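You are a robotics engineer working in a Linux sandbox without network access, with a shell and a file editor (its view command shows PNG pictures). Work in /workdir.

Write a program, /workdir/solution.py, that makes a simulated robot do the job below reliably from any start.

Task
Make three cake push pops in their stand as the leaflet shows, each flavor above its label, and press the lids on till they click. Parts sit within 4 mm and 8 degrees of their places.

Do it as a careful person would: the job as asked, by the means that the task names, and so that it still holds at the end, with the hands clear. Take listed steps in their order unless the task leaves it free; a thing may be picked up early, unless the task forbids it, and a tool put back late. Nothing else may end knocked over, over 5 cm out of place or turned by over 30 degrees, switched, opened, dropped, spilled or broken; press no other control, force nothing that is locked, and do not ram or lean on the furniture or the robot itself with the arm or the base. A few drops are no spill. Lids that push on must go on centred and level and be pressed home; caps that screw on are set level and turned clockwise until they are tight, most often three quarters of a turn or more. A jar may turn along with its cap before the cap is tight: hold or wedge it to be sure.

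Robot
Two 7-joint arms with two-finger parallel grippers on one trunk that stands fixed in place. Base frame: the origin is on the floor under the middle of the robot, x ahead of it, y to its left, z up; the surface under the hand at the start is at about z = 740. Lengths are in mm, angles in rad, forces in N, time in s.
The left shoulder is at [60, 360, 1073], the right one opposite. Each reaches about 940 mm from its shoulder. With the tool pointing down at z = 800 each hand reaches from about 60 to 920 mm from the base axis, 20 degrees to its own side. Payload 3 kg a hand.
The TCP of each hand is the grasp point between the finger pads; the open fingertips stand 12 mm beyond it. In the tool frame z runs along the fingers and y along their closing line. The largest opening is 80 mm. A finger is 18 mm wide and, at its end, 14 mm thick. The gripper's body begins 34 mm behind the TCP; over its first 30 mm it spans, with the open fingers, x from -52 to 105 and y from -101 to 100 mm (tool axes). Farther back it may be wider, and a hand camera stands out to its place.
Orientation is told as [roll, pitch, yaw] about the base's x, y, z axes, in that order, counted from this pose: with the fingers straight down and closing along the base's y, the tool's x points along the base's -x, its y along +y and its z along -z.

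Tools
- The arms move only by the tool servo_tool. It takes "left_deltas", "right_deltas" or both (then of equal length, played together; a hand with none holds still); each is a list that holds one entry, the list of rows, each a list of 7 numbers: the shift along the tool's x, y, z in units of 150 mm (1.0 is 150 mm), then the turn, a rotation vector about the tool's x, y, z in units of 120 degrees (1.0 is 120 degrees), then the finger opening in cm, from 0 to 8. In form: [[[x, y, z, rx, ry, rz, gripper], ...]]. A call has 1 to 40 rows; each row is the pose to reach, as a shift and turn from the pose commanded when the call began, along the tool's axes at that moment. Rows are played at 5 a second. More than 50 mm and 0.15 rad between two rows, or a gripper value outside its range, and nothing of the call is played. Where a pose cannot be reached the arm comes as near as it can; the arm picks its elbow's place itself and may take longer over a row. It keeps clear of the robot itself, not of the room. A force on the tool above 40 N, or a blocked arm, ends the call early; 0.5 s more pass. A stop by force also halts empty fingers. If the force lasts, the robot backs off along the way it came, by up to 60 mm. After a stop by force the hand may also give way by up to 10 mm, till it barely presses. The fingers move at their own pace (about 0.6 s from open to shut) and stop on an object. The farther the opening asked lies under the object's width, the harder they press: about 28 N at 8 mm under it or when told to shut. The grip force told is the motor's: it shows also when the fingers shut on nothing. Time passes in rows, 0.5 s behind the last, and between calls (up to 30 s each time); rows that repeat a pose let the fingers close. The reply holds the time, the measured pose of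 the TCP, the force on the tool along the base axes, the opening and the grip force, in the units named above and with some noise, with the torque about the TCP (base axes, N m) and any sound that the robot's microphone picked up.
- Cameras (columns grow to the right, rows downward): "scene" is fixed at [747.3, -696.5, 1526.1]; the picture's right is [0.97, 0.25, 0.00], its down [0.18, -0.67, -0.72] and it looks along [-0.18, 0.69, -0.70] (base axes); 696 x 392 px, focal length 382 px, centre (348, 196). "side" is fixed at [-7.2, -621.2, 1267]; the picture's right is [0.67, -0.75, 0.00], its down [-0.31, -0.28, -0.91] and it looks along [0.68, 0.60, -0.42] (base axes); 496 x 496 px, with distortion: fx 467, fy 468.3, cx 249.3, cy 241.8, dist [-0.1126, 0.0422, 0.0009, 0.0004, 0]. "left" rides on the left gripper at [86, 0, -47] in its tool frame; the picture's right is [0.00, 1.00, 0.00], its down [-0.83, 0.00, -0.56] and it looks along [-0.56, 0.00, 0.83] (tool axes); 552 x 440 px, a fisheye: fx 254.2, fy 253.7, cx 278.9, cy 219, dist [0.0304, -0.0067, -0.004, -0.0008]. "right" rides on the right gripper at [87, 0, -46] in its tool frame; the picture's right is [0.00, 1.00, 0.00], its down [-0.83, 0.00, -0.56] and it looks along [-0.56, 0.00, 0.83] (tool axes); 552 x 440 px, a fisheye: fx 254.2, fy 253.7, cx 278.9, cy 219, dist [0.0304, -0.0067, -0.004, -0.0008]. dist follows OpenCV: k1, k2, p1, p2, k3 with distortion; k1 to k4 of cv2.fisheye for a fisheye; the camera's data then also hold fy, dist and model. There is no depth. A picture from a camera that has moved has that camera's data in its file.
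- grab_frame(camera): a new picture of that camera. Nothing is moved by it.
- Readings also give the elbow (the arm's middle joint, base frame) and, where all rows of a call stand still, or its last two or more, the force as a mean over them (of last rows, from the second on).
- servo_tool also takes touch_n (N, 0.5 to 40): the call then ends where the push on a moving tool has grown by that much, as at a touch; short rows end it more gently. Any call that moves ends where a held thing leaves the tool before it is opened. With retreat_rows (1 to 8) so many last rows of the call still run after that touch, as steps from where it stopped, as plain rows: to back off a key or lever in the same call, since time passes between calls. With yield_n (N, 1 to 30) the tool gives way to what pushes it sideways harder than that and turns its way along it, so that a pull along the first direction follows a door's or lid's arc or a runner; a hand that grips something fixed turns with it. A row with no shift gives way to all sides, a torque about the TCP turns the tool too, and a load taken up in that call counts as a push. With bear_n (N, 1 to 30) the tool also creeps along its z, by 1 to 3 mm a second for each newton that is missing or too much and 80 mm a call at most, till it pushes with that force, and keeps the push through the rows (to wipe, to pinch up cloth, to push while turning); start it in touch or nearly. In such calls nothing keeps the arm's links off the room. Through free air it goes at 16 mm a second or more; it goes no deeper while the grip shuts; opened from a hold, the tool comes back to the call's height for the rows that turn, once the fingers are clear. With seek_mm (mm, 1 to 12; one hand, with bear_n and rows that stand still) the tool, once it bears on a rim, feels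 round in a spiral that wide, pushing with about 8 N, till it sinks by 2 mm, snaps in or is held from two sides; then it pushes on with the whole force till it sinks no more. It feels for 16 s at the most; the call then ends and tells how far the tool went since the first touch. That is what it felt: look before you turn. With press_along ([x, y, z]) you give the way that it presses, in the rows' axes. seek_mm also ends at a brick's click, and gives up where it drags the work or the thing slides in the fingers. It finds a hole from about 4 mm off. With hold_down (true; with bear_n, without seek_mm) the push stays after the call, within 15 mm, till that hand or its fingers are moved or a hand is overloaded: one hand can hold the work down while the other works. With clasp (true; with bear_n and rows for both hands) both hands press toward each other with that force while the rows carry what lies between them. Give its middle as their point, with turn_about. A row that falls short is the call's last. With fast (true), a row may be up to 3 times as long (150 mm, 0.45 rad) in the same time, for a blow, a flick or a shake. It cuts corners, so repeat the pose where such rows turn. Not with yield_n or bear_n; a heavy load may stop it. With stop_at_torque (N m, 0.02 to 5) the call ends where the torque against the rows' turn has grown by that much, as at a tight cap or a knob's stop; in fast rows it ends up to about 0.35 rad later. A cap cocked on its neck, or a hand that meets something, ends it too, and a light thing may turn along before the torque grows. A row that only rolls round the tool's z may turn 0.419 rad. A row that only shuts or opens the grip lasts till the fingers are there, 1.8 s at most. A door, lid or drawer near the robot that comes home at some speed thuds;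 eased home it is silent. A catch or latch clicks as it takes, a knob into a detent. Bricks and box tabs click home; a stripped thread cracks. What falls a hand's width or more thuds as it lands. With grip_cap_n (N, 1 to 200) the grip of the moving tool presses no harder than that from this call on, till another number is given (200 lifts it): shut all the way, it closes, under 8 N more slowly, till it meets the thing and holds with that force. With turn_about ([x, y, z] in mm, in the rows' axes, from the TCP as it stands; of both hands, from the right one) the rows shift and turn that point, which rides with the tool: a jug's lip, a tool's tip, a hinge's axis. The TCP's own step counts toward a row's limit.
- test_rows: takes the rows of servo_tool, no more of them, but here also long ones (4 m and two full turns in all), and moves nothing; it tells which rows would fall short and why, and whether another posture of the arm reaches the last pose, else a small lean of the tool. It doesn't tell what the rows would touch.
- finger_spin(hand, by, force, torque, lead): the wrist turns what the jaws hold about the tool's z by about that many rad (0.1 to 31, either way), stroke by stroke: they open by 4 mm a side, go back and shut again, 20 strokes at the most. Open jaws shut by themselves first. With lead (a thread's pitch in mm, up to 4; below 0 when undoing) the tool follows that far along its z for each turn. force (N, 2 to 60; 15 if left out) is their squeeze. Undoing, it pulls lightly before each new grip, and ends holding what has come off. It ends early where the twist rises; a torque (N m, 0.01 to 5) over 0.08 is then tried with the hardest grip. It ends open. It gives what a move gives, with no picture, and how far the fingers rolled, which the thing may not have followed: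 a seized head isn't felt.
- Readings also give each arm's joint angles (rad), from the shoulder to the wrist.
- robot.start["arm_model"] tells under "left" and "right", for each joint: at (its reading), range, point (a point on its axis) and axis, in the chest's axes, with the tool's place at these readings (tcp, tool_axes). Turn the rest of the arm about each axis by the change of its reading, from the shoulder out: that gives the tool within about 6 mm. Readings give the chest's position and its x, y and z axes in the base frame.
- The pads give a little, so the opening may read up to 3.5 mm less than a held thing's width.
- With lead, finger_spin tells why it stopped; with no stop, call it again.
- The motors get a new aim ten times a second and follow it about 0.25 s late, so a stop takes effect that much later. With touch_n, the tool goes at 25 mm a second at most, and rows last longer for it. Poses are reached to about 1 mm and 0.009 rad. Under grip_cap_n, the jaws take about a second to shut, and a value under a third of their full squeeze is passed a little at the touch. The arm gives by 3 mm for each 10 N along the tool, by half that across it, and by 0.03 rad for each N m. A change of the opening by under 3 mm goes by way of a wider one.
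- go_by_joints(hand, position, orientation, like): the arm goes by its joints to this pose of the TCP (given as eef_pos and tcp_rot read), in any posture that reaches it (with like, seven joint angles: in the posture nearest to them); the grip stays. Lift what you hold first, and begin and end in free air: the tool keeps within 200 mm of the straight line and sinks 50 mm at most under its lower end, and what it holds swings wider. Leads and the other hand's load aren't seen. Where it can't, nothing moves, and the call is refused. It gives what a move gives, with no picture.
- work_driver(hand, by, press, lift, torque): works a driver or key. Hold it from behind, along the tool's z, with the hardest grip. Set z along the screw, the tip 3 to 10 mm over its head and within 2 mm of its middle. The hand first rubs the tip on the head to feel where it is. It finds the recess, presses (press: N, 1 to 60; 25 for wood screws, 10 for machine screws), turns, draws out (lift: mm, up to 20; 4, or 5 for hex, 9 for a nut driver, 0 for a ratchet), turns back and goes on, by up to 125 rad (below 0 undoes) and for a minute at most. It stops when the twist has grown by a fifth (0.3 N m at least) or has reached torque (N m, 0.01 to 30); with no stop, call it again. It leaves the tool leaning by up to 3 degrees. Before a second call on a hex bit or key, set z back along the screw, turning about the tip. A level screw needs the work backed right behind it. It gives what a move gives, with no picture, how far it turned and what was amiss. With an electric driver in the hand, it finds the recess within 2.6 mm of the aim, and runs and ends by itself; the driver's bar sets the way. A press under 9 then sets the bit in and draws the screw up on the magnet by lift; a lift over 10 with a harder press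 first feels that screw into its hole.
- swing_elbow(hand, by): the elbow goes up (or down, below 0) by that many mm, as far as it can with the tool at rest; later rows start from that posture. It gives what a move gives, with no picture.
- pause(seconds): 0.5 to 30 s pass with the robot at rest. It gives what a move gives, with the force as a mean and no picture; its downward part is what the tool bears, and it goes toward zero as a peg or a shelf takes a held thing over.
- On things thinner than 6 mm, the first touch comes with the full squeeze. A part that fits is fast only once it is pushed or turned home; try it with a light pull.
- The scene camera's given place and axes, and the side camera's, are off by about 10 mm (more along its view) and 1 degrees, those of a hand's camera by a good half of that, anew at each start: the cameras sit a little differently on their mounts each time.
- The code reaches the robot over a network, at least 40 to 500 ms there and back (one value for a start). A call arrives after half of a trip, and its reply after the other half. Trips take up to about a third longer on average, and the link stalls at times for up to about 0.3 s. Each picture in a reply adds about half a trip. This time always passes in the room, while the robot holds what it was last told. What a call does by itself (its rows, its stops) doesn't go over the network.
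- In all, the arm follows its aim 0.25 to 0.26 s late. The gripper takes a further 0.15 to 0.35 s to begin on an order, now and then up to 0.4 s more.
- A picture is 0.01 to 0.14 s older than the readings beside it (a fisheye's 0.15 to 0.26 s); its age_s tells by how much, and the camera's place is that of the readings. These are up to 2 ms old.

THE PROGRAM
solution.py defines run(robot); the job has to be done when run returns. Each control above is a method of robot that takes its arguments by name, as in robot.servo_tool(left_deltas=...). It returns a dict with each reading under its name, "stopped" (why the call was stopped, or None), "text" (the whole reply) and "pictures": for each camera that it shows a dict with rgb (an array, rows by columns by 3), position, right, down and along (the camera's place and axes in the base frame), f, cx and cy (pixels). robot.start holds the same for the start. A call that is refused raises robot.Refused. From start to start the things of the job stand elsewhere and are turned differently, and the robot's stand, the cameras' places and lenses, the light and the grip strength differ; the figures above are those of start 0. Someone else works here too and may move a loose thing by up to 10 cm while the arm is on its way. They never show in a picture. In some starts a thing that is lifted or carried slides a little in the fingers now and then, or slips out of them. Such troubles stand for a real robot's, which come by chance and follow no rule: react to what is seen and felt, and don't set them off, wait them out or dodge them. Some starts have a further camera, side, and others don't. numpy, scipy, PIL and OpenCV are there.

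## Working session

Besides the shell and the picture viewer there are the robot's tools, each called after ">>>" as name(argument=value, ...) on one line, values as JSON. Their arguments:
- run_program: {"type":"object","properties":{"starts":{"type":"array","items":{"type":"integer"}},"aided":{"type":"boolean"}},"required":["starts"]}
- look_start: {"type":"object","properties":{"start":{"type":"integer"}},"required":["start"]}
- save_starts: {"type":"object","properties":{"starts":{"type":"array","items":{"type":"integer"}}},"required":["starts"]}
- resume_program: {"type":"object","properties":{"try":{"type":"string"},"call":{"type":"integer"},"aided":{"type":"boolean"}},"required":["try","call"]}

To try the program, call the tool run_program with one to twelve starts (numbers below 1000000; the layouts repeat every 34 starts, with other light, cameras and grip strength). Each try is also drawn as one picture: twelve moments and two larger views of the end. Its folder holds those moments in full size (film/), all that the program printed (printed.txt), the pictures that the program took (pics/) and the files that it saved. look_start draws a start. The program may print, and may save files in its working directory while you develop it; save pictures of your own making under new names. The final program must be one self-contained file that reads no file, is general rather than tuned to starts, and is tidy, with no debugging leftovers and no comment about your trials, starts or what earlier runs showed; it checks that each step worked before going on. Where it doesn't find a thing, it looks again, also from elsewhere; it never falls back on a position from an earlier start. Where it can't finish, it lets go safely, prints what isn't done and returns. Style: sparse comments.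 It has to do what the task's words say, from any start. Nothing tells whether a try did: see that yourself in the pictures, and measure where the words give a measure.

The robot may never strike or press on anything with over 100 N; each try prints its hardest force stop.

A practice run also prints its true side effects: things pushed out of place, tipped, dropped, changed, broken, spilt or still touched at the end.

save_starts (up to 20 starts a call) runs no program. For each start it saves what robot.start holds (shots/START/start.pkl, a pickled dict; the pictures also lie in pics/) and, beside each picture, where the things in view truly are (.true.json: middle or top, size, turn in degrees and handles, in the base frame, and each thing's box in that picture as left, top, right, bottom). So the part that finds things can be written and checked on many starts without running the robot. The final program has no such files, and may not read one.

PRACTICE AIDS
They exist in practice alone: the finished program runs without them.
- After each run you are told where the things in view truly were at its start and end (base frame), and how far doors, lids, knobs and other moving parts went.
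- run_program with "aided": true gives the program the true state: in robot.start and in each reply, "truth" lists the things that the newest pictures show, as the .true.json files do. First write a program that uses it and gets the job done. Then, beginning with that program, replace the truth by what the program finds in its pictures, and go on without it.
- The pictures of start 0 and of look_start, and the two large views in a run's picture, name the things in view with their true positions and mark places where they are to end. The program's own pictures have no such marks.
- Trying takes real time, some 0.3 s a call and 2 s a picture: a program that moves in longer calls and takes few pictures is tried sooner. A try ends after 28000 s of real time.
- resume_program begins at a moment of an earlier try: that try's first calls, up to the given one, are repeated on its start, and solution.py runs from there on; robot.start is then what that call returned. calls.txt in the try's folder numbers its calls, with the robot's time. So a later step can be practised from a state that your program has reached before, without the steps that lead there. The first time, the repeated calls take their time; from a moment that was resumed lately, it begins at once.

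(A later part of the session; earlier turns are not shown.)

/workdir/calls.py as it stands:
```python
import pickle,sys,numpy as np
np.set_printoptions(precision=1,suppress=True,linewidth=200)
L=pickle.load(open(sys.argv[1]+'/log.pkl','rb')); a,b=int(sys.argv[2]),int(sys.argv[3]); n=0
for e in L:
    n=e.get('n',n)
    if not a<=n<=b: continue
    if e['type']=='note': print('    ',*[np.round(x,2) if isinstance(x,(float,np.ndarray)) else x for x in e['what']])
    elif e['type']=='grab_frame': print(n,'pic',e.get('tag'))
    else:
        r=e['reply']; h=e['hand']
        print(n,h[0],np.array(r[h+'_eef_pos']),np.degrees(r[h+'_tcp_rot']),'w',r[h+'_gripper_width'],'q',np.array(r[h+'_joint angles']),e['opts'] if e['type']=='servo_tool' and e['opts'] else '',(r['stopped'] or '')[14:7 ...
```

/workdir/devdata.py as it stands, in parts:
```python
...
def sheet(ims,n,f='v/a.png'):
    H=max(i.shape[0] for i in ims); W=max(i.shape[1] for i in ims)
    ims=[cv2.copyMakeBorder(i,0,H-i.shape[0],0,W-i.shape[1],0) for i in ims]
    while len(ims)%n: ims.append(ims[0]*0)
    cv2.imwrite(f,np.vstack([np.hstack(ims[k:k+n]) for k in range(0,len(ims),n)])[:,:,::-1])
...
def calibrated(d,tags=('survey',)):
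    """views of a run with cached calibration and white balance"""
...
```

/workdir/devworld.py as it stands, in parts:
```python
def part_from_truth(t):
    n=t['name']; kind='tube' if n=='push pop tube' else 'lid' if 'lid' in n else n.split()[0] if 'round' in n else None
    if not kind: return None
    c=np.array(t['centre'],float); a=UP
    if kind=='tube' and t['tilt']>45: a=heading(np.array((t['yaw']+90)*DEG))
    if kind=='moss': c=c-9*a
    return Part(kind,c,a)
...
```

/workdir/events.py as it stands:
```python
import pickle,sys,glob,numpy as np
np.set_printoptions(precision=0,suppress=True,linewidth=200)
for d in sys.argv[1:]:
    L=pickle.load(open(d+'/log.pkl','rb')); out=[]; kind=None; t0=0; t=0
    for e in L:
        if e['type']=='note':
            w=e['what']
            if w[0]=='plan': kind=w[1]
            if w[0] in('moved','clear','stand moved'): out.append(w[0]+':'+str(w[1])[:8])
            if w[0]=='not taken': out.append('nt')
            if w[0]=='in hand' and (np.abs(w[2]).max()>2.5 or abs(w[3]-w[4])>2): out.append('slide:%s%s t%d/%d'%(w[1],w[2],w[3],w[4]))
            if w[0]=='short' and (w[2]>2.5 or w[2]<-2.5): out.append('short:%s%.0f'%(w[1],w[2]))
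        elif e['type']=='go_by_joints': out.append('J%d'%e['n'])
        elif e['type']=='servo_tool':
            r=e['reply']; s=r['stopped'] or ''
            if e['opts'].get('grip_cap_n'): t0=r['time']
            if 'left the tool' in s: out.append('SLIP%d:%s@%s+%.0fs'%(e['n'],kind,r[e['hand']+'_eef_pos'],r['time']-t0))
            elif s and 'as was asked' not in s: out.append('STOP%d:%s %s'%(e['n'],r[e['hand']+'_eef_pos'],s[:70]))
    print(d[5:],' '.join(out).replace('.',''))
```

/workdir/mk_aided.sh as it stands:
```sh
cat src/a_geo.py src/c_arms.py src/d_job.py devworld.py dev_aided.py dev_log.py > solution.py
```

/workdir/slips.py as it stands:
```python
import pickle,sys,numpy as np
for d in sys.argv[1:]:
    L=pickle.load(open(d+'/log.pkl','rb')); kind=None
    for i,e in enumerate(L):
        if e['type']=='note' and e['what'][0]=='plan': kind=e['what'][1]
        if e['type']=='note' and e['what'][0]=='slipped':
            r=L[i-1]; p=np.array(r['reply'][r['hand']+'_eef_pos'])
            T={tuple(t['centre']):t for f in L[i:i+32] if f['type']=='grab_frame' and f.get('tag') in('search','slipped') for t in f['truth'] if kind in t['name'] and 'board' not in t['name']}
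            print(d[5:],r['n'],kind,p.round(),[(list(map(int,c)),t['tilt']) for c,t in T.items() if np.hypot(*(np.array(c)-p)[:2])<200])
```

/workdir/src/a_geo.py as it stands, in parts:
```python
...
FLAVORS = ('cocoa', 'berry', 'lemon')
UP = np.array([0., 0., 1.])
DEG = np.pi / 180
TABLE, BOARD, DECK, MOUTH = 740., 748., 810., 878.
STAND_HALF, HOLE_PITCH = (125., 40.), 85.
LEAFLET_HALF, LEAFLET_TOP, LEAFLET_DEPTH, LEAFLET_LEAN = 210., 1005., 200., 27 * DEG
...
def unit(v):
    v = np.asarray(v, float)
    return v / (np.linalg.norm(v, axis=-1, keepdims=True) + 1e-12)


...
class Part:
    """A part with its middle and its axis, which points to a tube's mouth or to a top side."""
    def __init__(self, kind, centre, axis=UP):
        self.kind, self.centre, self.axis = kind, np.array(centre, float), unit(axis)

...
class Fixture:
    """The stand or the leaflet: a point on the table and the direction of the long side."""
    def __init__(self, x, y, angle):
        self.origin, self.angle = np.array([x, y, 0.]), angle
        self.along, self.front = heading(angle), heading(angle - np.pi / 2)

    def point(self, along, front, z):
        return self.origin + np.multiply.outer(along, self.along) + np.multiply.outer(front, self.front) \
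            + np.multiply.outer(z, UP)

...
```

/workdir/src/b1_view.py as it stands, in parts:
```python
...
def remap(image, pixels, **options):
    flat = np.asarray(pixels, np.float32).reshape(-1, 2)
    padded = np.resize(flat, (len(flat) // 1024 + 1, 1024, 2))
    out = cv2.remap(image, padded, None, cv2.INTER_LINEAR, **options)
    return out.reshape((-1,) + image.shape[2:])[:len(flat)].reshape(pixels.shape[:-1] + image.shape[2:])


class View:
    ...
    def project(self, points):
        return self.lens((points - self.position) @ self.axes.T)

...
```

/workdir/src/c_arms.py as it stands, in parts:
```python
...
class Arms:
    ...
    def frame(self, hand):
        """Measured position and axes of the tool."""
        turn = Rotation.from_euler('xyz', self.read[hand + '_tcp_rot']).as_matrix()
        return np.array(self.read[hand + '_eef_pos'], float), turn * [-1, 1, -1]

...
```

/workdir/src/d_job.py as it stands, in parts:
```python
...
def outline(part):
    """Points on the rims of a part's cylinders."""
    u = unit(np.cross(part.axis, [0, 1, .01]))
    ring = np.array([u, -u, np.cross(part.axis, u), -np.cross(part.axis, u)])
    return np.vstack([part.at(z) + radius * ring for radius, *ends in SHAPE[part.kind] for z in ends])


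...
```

View /workdir/v/a.png

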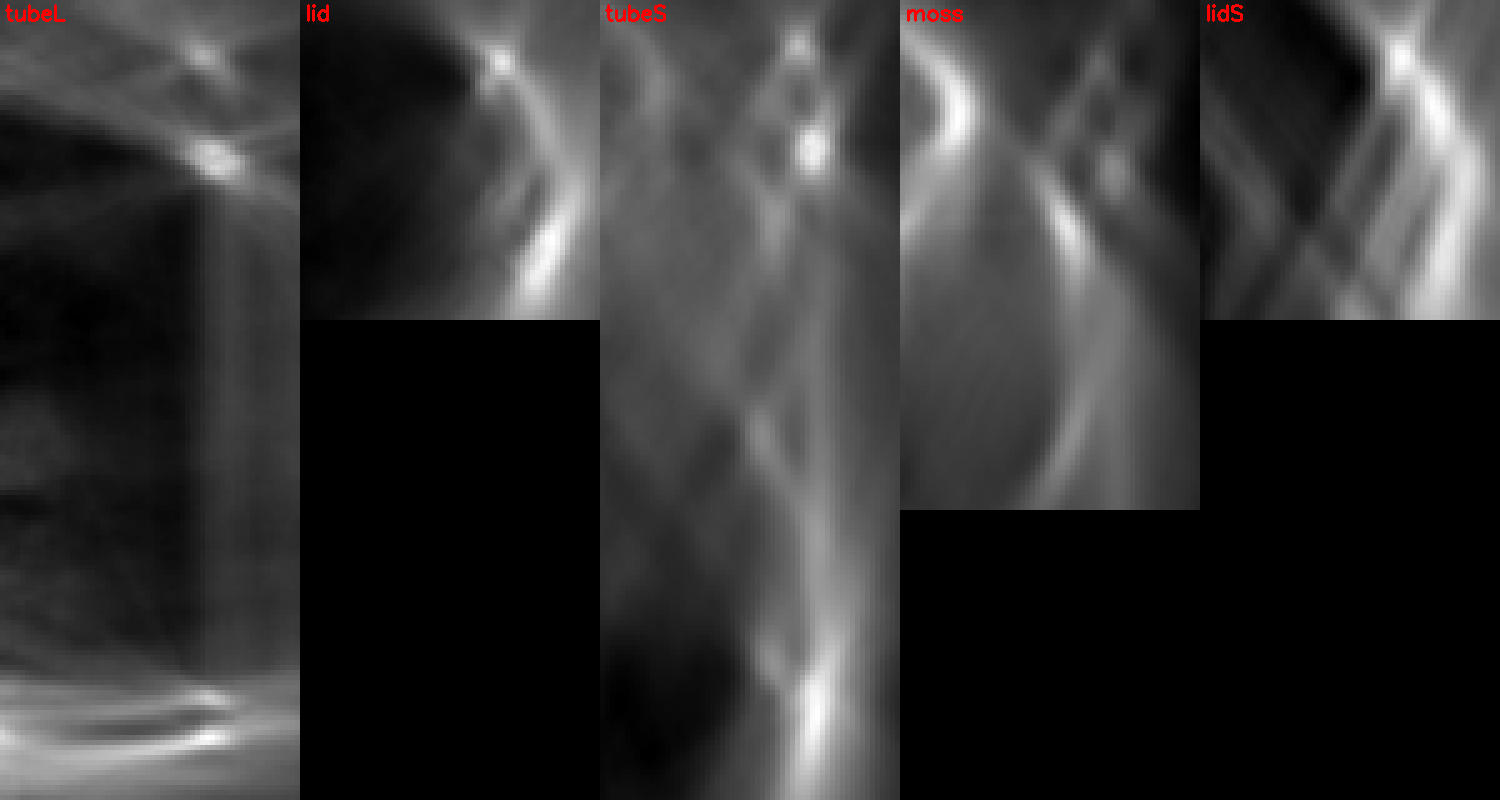

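View /workdir/v/b.png

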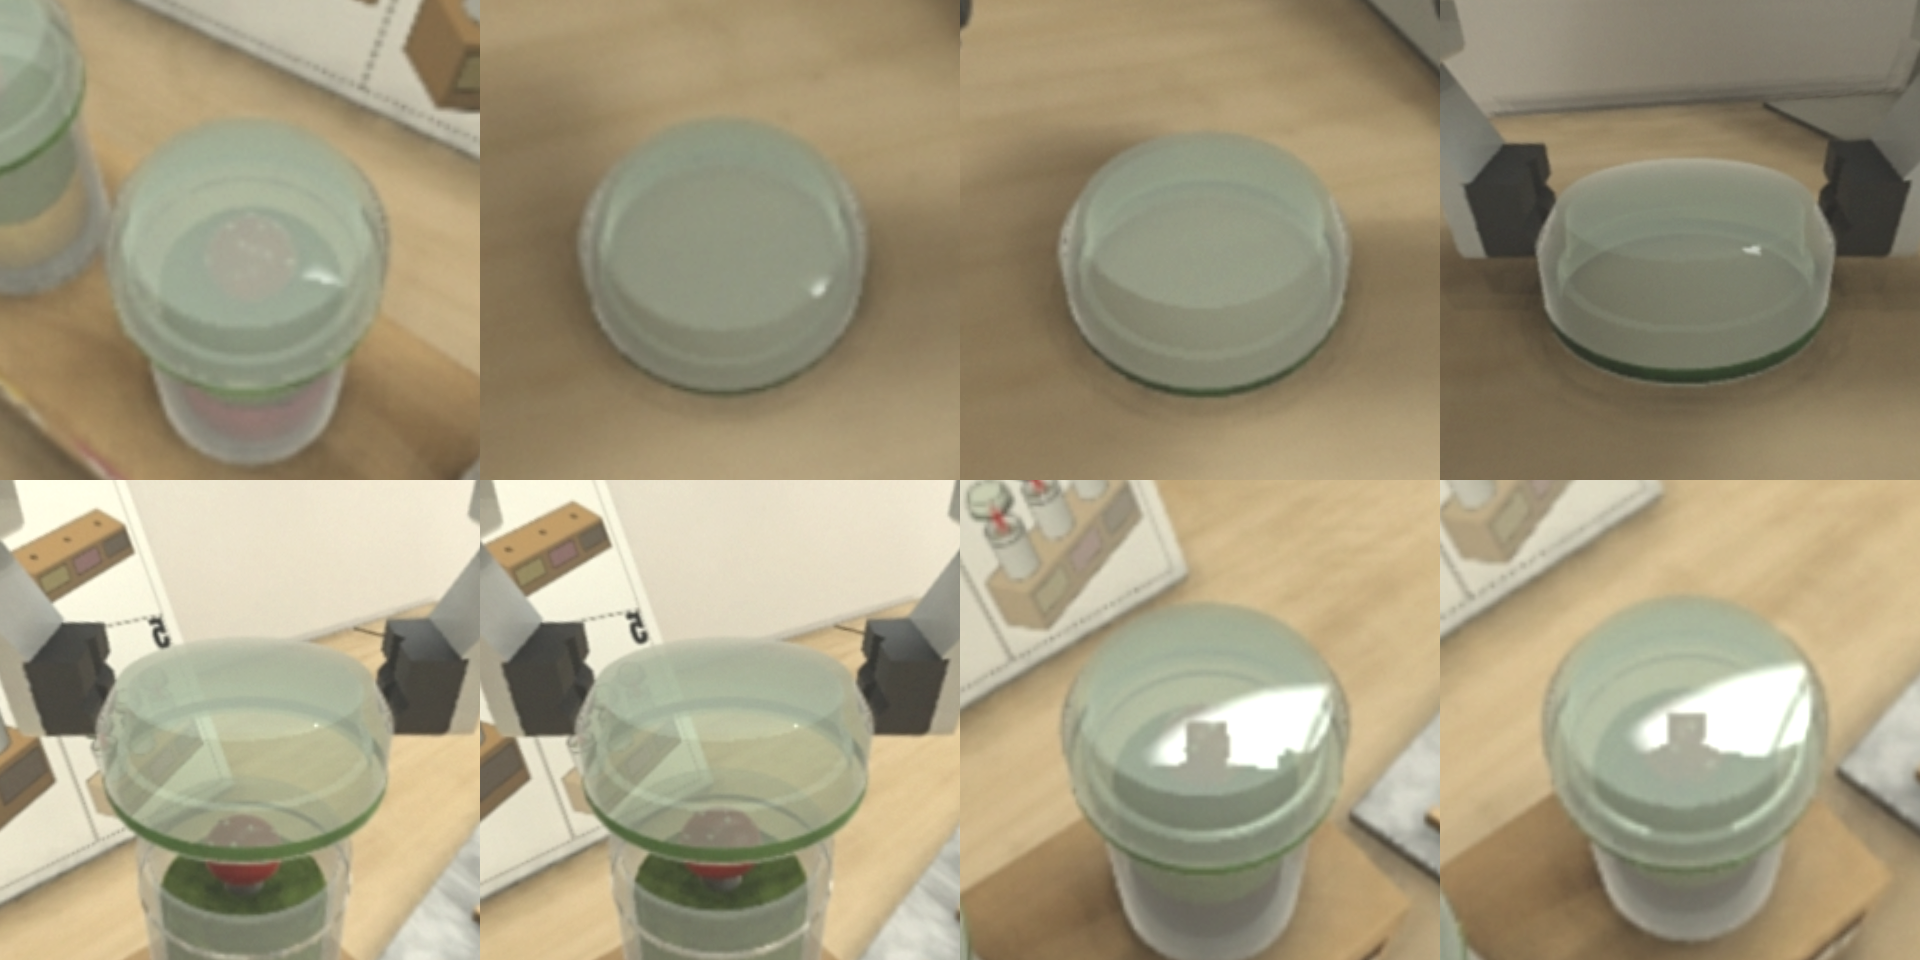

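```bash
cd /workdir
cat > src/b2_see.py <<'EOF'


# ---------------------------------------------------------------- fitting edge models

# TINT is the mix of the channels in which wood and marble look alike; green counts up.
TINT, BRIGHT = np.array([0, -.865, -.5]), np.array([1., 0, 0])
COLOR = {'cocoa': (.115, .12), 'berry': (.39, .38), 'lemon': (.015, -.47), 'moss': (-.25, -.32),
         'lid': (-.16, .13), 'mushroom': (.75, .2), 'marble': (-.11, .19)}
AROUND = np.arange(0, 360, 10) * DEG
EDGE, LINE = np.array([0, 0, 0, 1, 0.]), np.array([0, 0, 0, 0, 1.])


def step(*mix):
    """The cue for an edge whose inside exceeds its outside in this mix of channels."""
    return np.r_[sum(mix), 0, 0]


def solid(kind):
    return step(TINT * 5 / (TINT[1:] @ COLOR[kind]))


# Bodies: profile (radius, height), cues on the outline. Circles: radius, height, outward side, cue, near half only.
SPONGE = ((0, -12.5), (20.5, -12.5), (20.5, 12.5), (0, 12.5))
BAND = step(TINT * 25, BRIGHT * -5)
BODIES = {'tube': [(((0, -4), (24.7, -4), (24.3, 64), (0, 64)), (step(TINT * 90), EDGE)),
                   (((0, -64.5), (3.8, -60), (4, -4)), (EDGE, EDGE, step([8, -10, 17])))],
          'lid': [(((0, -11.8), (28, -11.8), (29, -1), (24, 9.5), (0, 12)), (step(TINT * 60), EDGE))],
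          'moss': [(SPONGE, (solid('moss'), EDGE)),
                   (((0, 17), (7, 18), (9.7, 21.5), (8.8, 26), (5, 29.5), (0, 30.5)), (solid('mushroom'),) * 2)],
          **{kind: [(SPONGE, (solid(kind), solid(kind), EDGE))] for kind in FLAVORS}, 'hole': []}
CIRCLES = {'tube': [(24.7, -4, 0, EDGE, True), (24.7, 0, 0, EDGE, True), (25.2, 54, 0, LINE, False),
                    (25.2, 54, 0, LINE, True), (24, 64, 0, EDGE, False)],
           'lid': [(28.4, -9, 1, BAND, True), (28, -11.8, -1, BAND, True), (24, 9.5, 0, EDGE, True)],
           'hole': [(5, 0, 0, step(BRIGHT * -8), False)],
           **dict.fromkeys(FLAVORS + ('moss',), [(20.5, 12.5, 0, EDGE, True)])}


def bottom(part):
    """Height of a part's lowest point."""
    radius, height = np.vstack([profile for profile, _ in BODIES[part.kind]]).T
    return part.centre[2] + (height * part.axis[2] - radius * np.sqrt(max(1 - part.axis[2] ** 2, 0))).min()


def contours(part, eye):
    """The edges that a part shows to an eye: points, their stretch of edge, a direction out of the part, cues."""
    a = part.axis
    toward = eye - part.centre
    u = unit(toward - a * (toward @ a) + 1e-6)
    w = np.cross(a, u)
    radial = np.outer(np.cos(AROUND), u) + np.outer(np.sin(AROUND), w)
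    out = [(np.zeros((0, 3)),) * 3 + (np.zeros((0, 5)),)]

    def add(points, stretch, away, cue):
        out.append((points, *(np.broadcast_to(v, (len(points), np.shape(v)[-1])) for v in (stretch, away, cue))))

    def circle(radius, height, keep, away, cue):
        add((part.at(height) + radius * radial)[keep], np.cross(a, radial)[keep] * radius * AROUND[1], away[keep], cue)

    for profile, cues in BODIES[part.kind]:
        profile = np.array(profile, float)
        normals = unit(np.diff(profile, axis=0)[:, ::-1] * [1, -1])
        faces = [n[0] * radial + n[1] * a for n in normals]
        for i, (radius, height) in enumerate(profile[1:-1]):
            sight = eye - part.at(height) - radius * radial
            rim = (faces[i] * sight).sum(1) * (faces[i + 1] * sight).sum(1) < 0
            for cue in cues:
                circle(radius, height, rim, faces[i] + faces[i + 1], cue)
        for p, q, n in zip(profile, profile[1:], normals):
            cos = (n @ p - n[1] * (toward @ a)) / (n[0] * (toward @ u) + 1e-9)
            if abs(cos) < 1:
                count = int(np.linalg.norm(q - p) / 4) + 1
                radius, height = (p + np.outer((np.arange(count) + .5) / count, q - p)).T
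                for side in (cos * u + np.sqrt(1 - cos ** 2) * w, cos * u - np.sqrt(1 - cos ** 2) * w):
                    for cue in cues:
                        add(part.centre + np.outer(height, a) + np.outer(radius, side),
                            ((q - p)[0] * side + (q - p)[1] * a) / count, n[0] * side + n[1] * a, cue)
    for radius, height, outward, cue, near in CIRCLES[part.kind]:
        keep = radial @ toward > (radius if near else -np.inf)
        circle(radius, height, keep, 0 * radial + outward * a if outward else radial, cue)
    return [np.vstack(v) for v in zip(*out)]


SAMPLE_STEP = .7


def evidence(view, points, stretch, away, cues, pivot, reach):
    """For each edge point: how well an edge fits at offsets across it, how it moves with a twist, its weight."""
    pixels = view.project(points)
    slope = np.stack([view.project(points + .1 * d) - pixels for d in np.eye(3)], -1) * 10
    along = np.einsum('nij,nj->ni', slope, stretch)
    normal = unit(along)[:, ::-1] * [1, -1]
    pull = np.einsum('ni,nij->nj', normal, slope)
    flip = np.where((pull * away).sum(1) < 0, -1, 1)[:, None]
    normal, pull = normal * flip, pull * flip
    line = pixels[:, None] + np.arange(-reach, reach + 1)[:, None] * SAMPLE_STEP * normal[:, None]
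    profile = sum(remap(view.image, line + .3 * k * along[:, None]) for k in (-1, 0, 1)) / 3
    drop = ndimage.gaussian_filter1d(profile, 1.3, 1, order=1) * -4.5
    curve = ndimage.gaussian_filter1d(profile, 1.5, 1, order=2) * 9
    strength = np.maximum(np.einsum('nkc,nc->nk', drop, cues[:, :3]), 0) \
        + cues[:, 3:4] * np.linalg.norm(drop * [16, 22, 22], axis=-1) + cues[:, 4:] * np.linalg.norm(curve * [20, 20, 20], axis=-1)
    shown = remap(view.clear, line) > .99
    fitness = strength * shown / (1.5 + ndimage.maximum_filter1d(strength, 13, 1))
    weight = np.sqrt(np.linalg.norm(along, axis=1)) * shown[:, reach - 3:reach + 4].all(1)
    return fitness, np.hstack([pull, np.cross(points - pivot, pull)]) / SAMPLE_STEP, weight


def fit(views, edges, moved, thing, freedom, rounds=3, trust=.004):
    """Moves a thing until its edges lie best on those in the views; returns it and a quality from 0 to 1.

    Each row of freedom is a shift and a turn about the thing's centre, as large as may be expected.
    """
    rng = np.random.default_rng(0)
    freedom = np.array(freedom, float)
    total, quality = np.zeros(len(freedom)), 0.
    for narrowing in (1, .4, .15, .1)[:rounds]:
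        near = min(np.linalg.norm(v.position - thing.centre) for v in views)
        size = np.sqrt((freedom[:, :3] ** 2).sum() + 900 * (freedom[:, 3:] ** 2).sum())
        reach = int(np.clip(narrowing * size * 900 / near, 10, 70))
        found = [evidence(v, *edges(thing, v.position), thing.centre, reach) for v in views]
        fitness, pull, weight = (np.concatenate(v) for v in zip(*found))
        if np.count_nonzero(weight) < 8:
            return thing, 0.
        fitness, pull, weight = fitness[weight > 0], pull[weight > 0] @ freedom.T, weight[weight > 0] / weight.sum()
        rows = np.arange(len(weight)) * fitness.shape[1]
        best, spread = np.zeros(len(freedom)), np.eye(len(freedom)) * narrowing ** 2
        for _ in range(7):
            tries = np.vstack([best, rng.multivariate_normal(best, spread, 30 + 50 * len(freedom))])
            offsets = tries @ pull.T
            blur = .22 * np.sqrt(offsets.var(0).mean())
            soft = ndimage.gaussian_filter1d(fitness, blur + .1, 1).ravel()
            at = np.clip(offsets + reach, 0, 2 * reach - 1e-3)
            low = at.astype(int)
            match = (soft[rows + low] * (1 - at + low) + soft[rows + low + 1] * (at - low)) @ weight
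            order = np.argsort(trust * ((tries + total) ** 2).sum(1) - match)[:max(10, len(tries) // 10)]
            best, quality = tries[order[0]], match[order[0]]
            spread = .8 * np.atleast_2d(np.cov(tries[order].T)) + .08 * spread
        total += best
        thing = moved(thing, best @ freedom)
    return thing, quality


def moved_part(part, twist):
    return Part(part.kind, part.centre + twist[:3], Rotation.from_rotvec(twist[3:]).apply(part.axis))


def freedoms(*spreads):
    return np.diag(spreads)[np.array(spreads) > 0]


def fit_part(views, part, freedom, **options):
    return fit(views, contours, moved_part, part, freedom, **options)


def fit_resting(views, part, spread, **options):
    """Fits a part that stays at its height and lean."""
    return fit_part(views, part, freedoms(spread, spread, 0, 0, 0, spread * .035 * (abs(part.axis[2]) < .9)), **options)


def fit_freely(views, part, spread, lean, **options):
    u = unit(np.cross(part.axis, [.03, 1, .02]))
    turns = np.hstack([np.zeros((2, 3)), lean * np.array([u, np.cross(part.axis, u)])])
    return fit_part(views, part, np.vstack([freedoms(spread, spread, spread, 0, 0, 0), turns]), **options)


def moved_fixture(fixture, twist):
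    return Fixture(*(fixture.centre + twist[:3])[:2], fixture.angle + twist[5])


def hole_edges(stand, eye):
    holes = [contours(Part('hole', stand.point(u, 0, DECK)), eye) for u in (-HOLE_PITCH, 0, HOLE_PITCH)]
    return [np.vstack(v) for v in zip(*holes)]


def leaflet_edges(leaflet, eye):
    """The foot and the two sides of the leaflet's face."""
    u, h = np.linspace(-200, 200, 41), np.linspace(5, 245, 20)
    rise = UP * np.cos(LEAFLET_LEAN) - leaflet.front * np.sin(LEAFLET_LEAN)
    foot = leaflet.point(0, 0, TABLE + 1)
    lines = [(foot + np.outer(u, leaflet.along), 10 * leaflet.along, -rise, step([0, -12, 20]))]
    lines += [(foot + s * LEAFLET_HALF * leaflet.along + np.outer(h, rise), 12 * rise, s * leaflet.along, step([5, -12, 20]))
              for s in (-1, 1)]
    return [np.vstack([np.broadcast_to(line[k], (len(line[0]), np.shape(line[k])[-1])) for line in lines]) for k in range(4)]
EOF
python3 - <<'EOF'
s=open('/workdir/src/a_geo.py').read()
s=s.replace("self.origin, self.angle = np.array([x, y, 0.]), angle","self.centre, self.angle = np.array([x, y, 0.]), angle").replace("self.origin","self.centre")
open('/workdir/src/a_geo.py','w').write(s)
for f in ('dev_aided.py','t_plan.py','t_dbg.py'):
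    s=open('/workdir/'+f).read().replace('.origin','.centre'); open('/workdir/'+f,'w').write(s)
EOF
cat >> devdata.py <<'EOF'
def crop(v,c,things=(),r=48,s=4,txt='',edges=None,gain=1.25):
    d=unit(c-v.position); rt=unit(v.axes[0]-d*(v.axes[0]@d)); dn=np.cross(d,rt); D=np.linalg.norm(c-v.position)
    u,w=np.meshgrid(np.arange(-r,r,1/s),np.arange(-r,r,1/s)); px=v.project(c+u[...,None]*rt-w[...,None]*dn)
    im=np.clip(remap(v.rgb,px)*gain*(.75+.25*remap(v.clear,px)[...,None]),0,255).astype(np.uint8)
    for th,col in zip(things,[(255,0,0),(0,0,255),(255,255,0)]):
        for q in (edges or contours)(th,v.position)[0]-v.position:
            cv2.circle(im,(int(round((r+D*(q@rt)/(q@d))*s)),int(round((r-D*(q@dn)/(q@d))*s))),1,col,-1)
    cv2.putText(im,txt,(4,16),0,.5,(255,255,255),2); cv2.putText(im,txt,(4,16),0,.5,(0,0,0),1); return im
def nearest_truth(v,kind=None,c=None):
    ps=[(p,t) for p,t in ((part_from_truth(t),t) for t in v.truth) if p and (not kind or p.kind==kind)]
    return min(ps,key=lambda p:np.linalg.norm(p[0].centre-(v.frame[0] if c is None else c)),default=(None,None))
FULL=['runs/010_start0','runs/010_start2']+sorted(glob.glob('runs/011_*'))
EOF
cat > t_fit.py <<'EOF'
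exec(open('devdata.py').read())
rng=np.random.default_rng(1); R={}; ims=[]; t0=time.time(); n=0
for d in FULL[int(sys.argv[1])::int(sys.argv[2])]:
    V,T=calibrated(d,('pick',))
    for a,b in zip(V,V[1:]):
        if not (b.n-a.n==2 and a.frame[0][2]-b.frame[0][2]>50): continue
        p,t=nearest_truth(b,None,b.frame[0]-[0,0,55])
        if t['tilt'] not in (0,90) or (p.kind=='tube' and p.centre[2]!=773): continue
        if p.kind!='tube': p.centre[2]+=.4
        q0=moved_part(p,np.r_[rng.normal(0,3,2),0,0,0,rng.normal(0,.05)])
        q1,s1=fit_resting([a],q0,5); q2,s2=fit_resting([a,b],q1,2); q3,s3=fit_freely([a,b],q2,2,.15); n+=1
        ang=lambda q: np.arccos(min(1,q.axis@p.axis))/DEG
        R.setdefault(p.kind,[]).append([*(q1.centre-p.centre)[:2],s1,*(q2.centre-p.centre)[:2],ang(q2),s2,*(q3.centre-p.centre),ang(q3),s3])
        if len(R[p.kind])<3: ims.append(crop(b,p.centre,[q2],r=72 if p.kind=='tube' else 36,s=2.5 if p.kind=='tube' else 5,txt='%s %.2f'%(p.kind,s2)))
print((time.time()-t0)/n,'s each;  x y q | x y ang q | x y z ang q')
for k,r in R.items():
    r=np.array(r); print(k,len(r),'\n mean',r.mean(0),'\n sd  ',r.std(0),'\n max ',abs(r).max(0),'minq',r[:,[2,6]].min(0))
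sheet(ims,5)
EOF
python3 t_fit.py 0 2
```

```text
Traceback (most recent call last):
  File "/workdir/t_fit.py", line 1, in <module>
    exec(open('devdata.py').read())
    ~~~~^^^^^^^^^^^^^^^^^^^^^^^^^^^
  File "<string>", line 3, in <module>
  File "src/b2_see.py", line 26, in <module>
    (((0, -64.5), (3.8, -60), (4, -4)), (EDGE, EDGE, step([8, -10, 17])))],
                                                     ~~~~^^^^^^^^^^^^^^
  File "src/b2_see.py", line 15, in step
    return np.r_[sum(mix), 0, 0]
                 ~~~^^^^^
TypeError: unsupported operand type(s) for +: 'int' and 'list'
```

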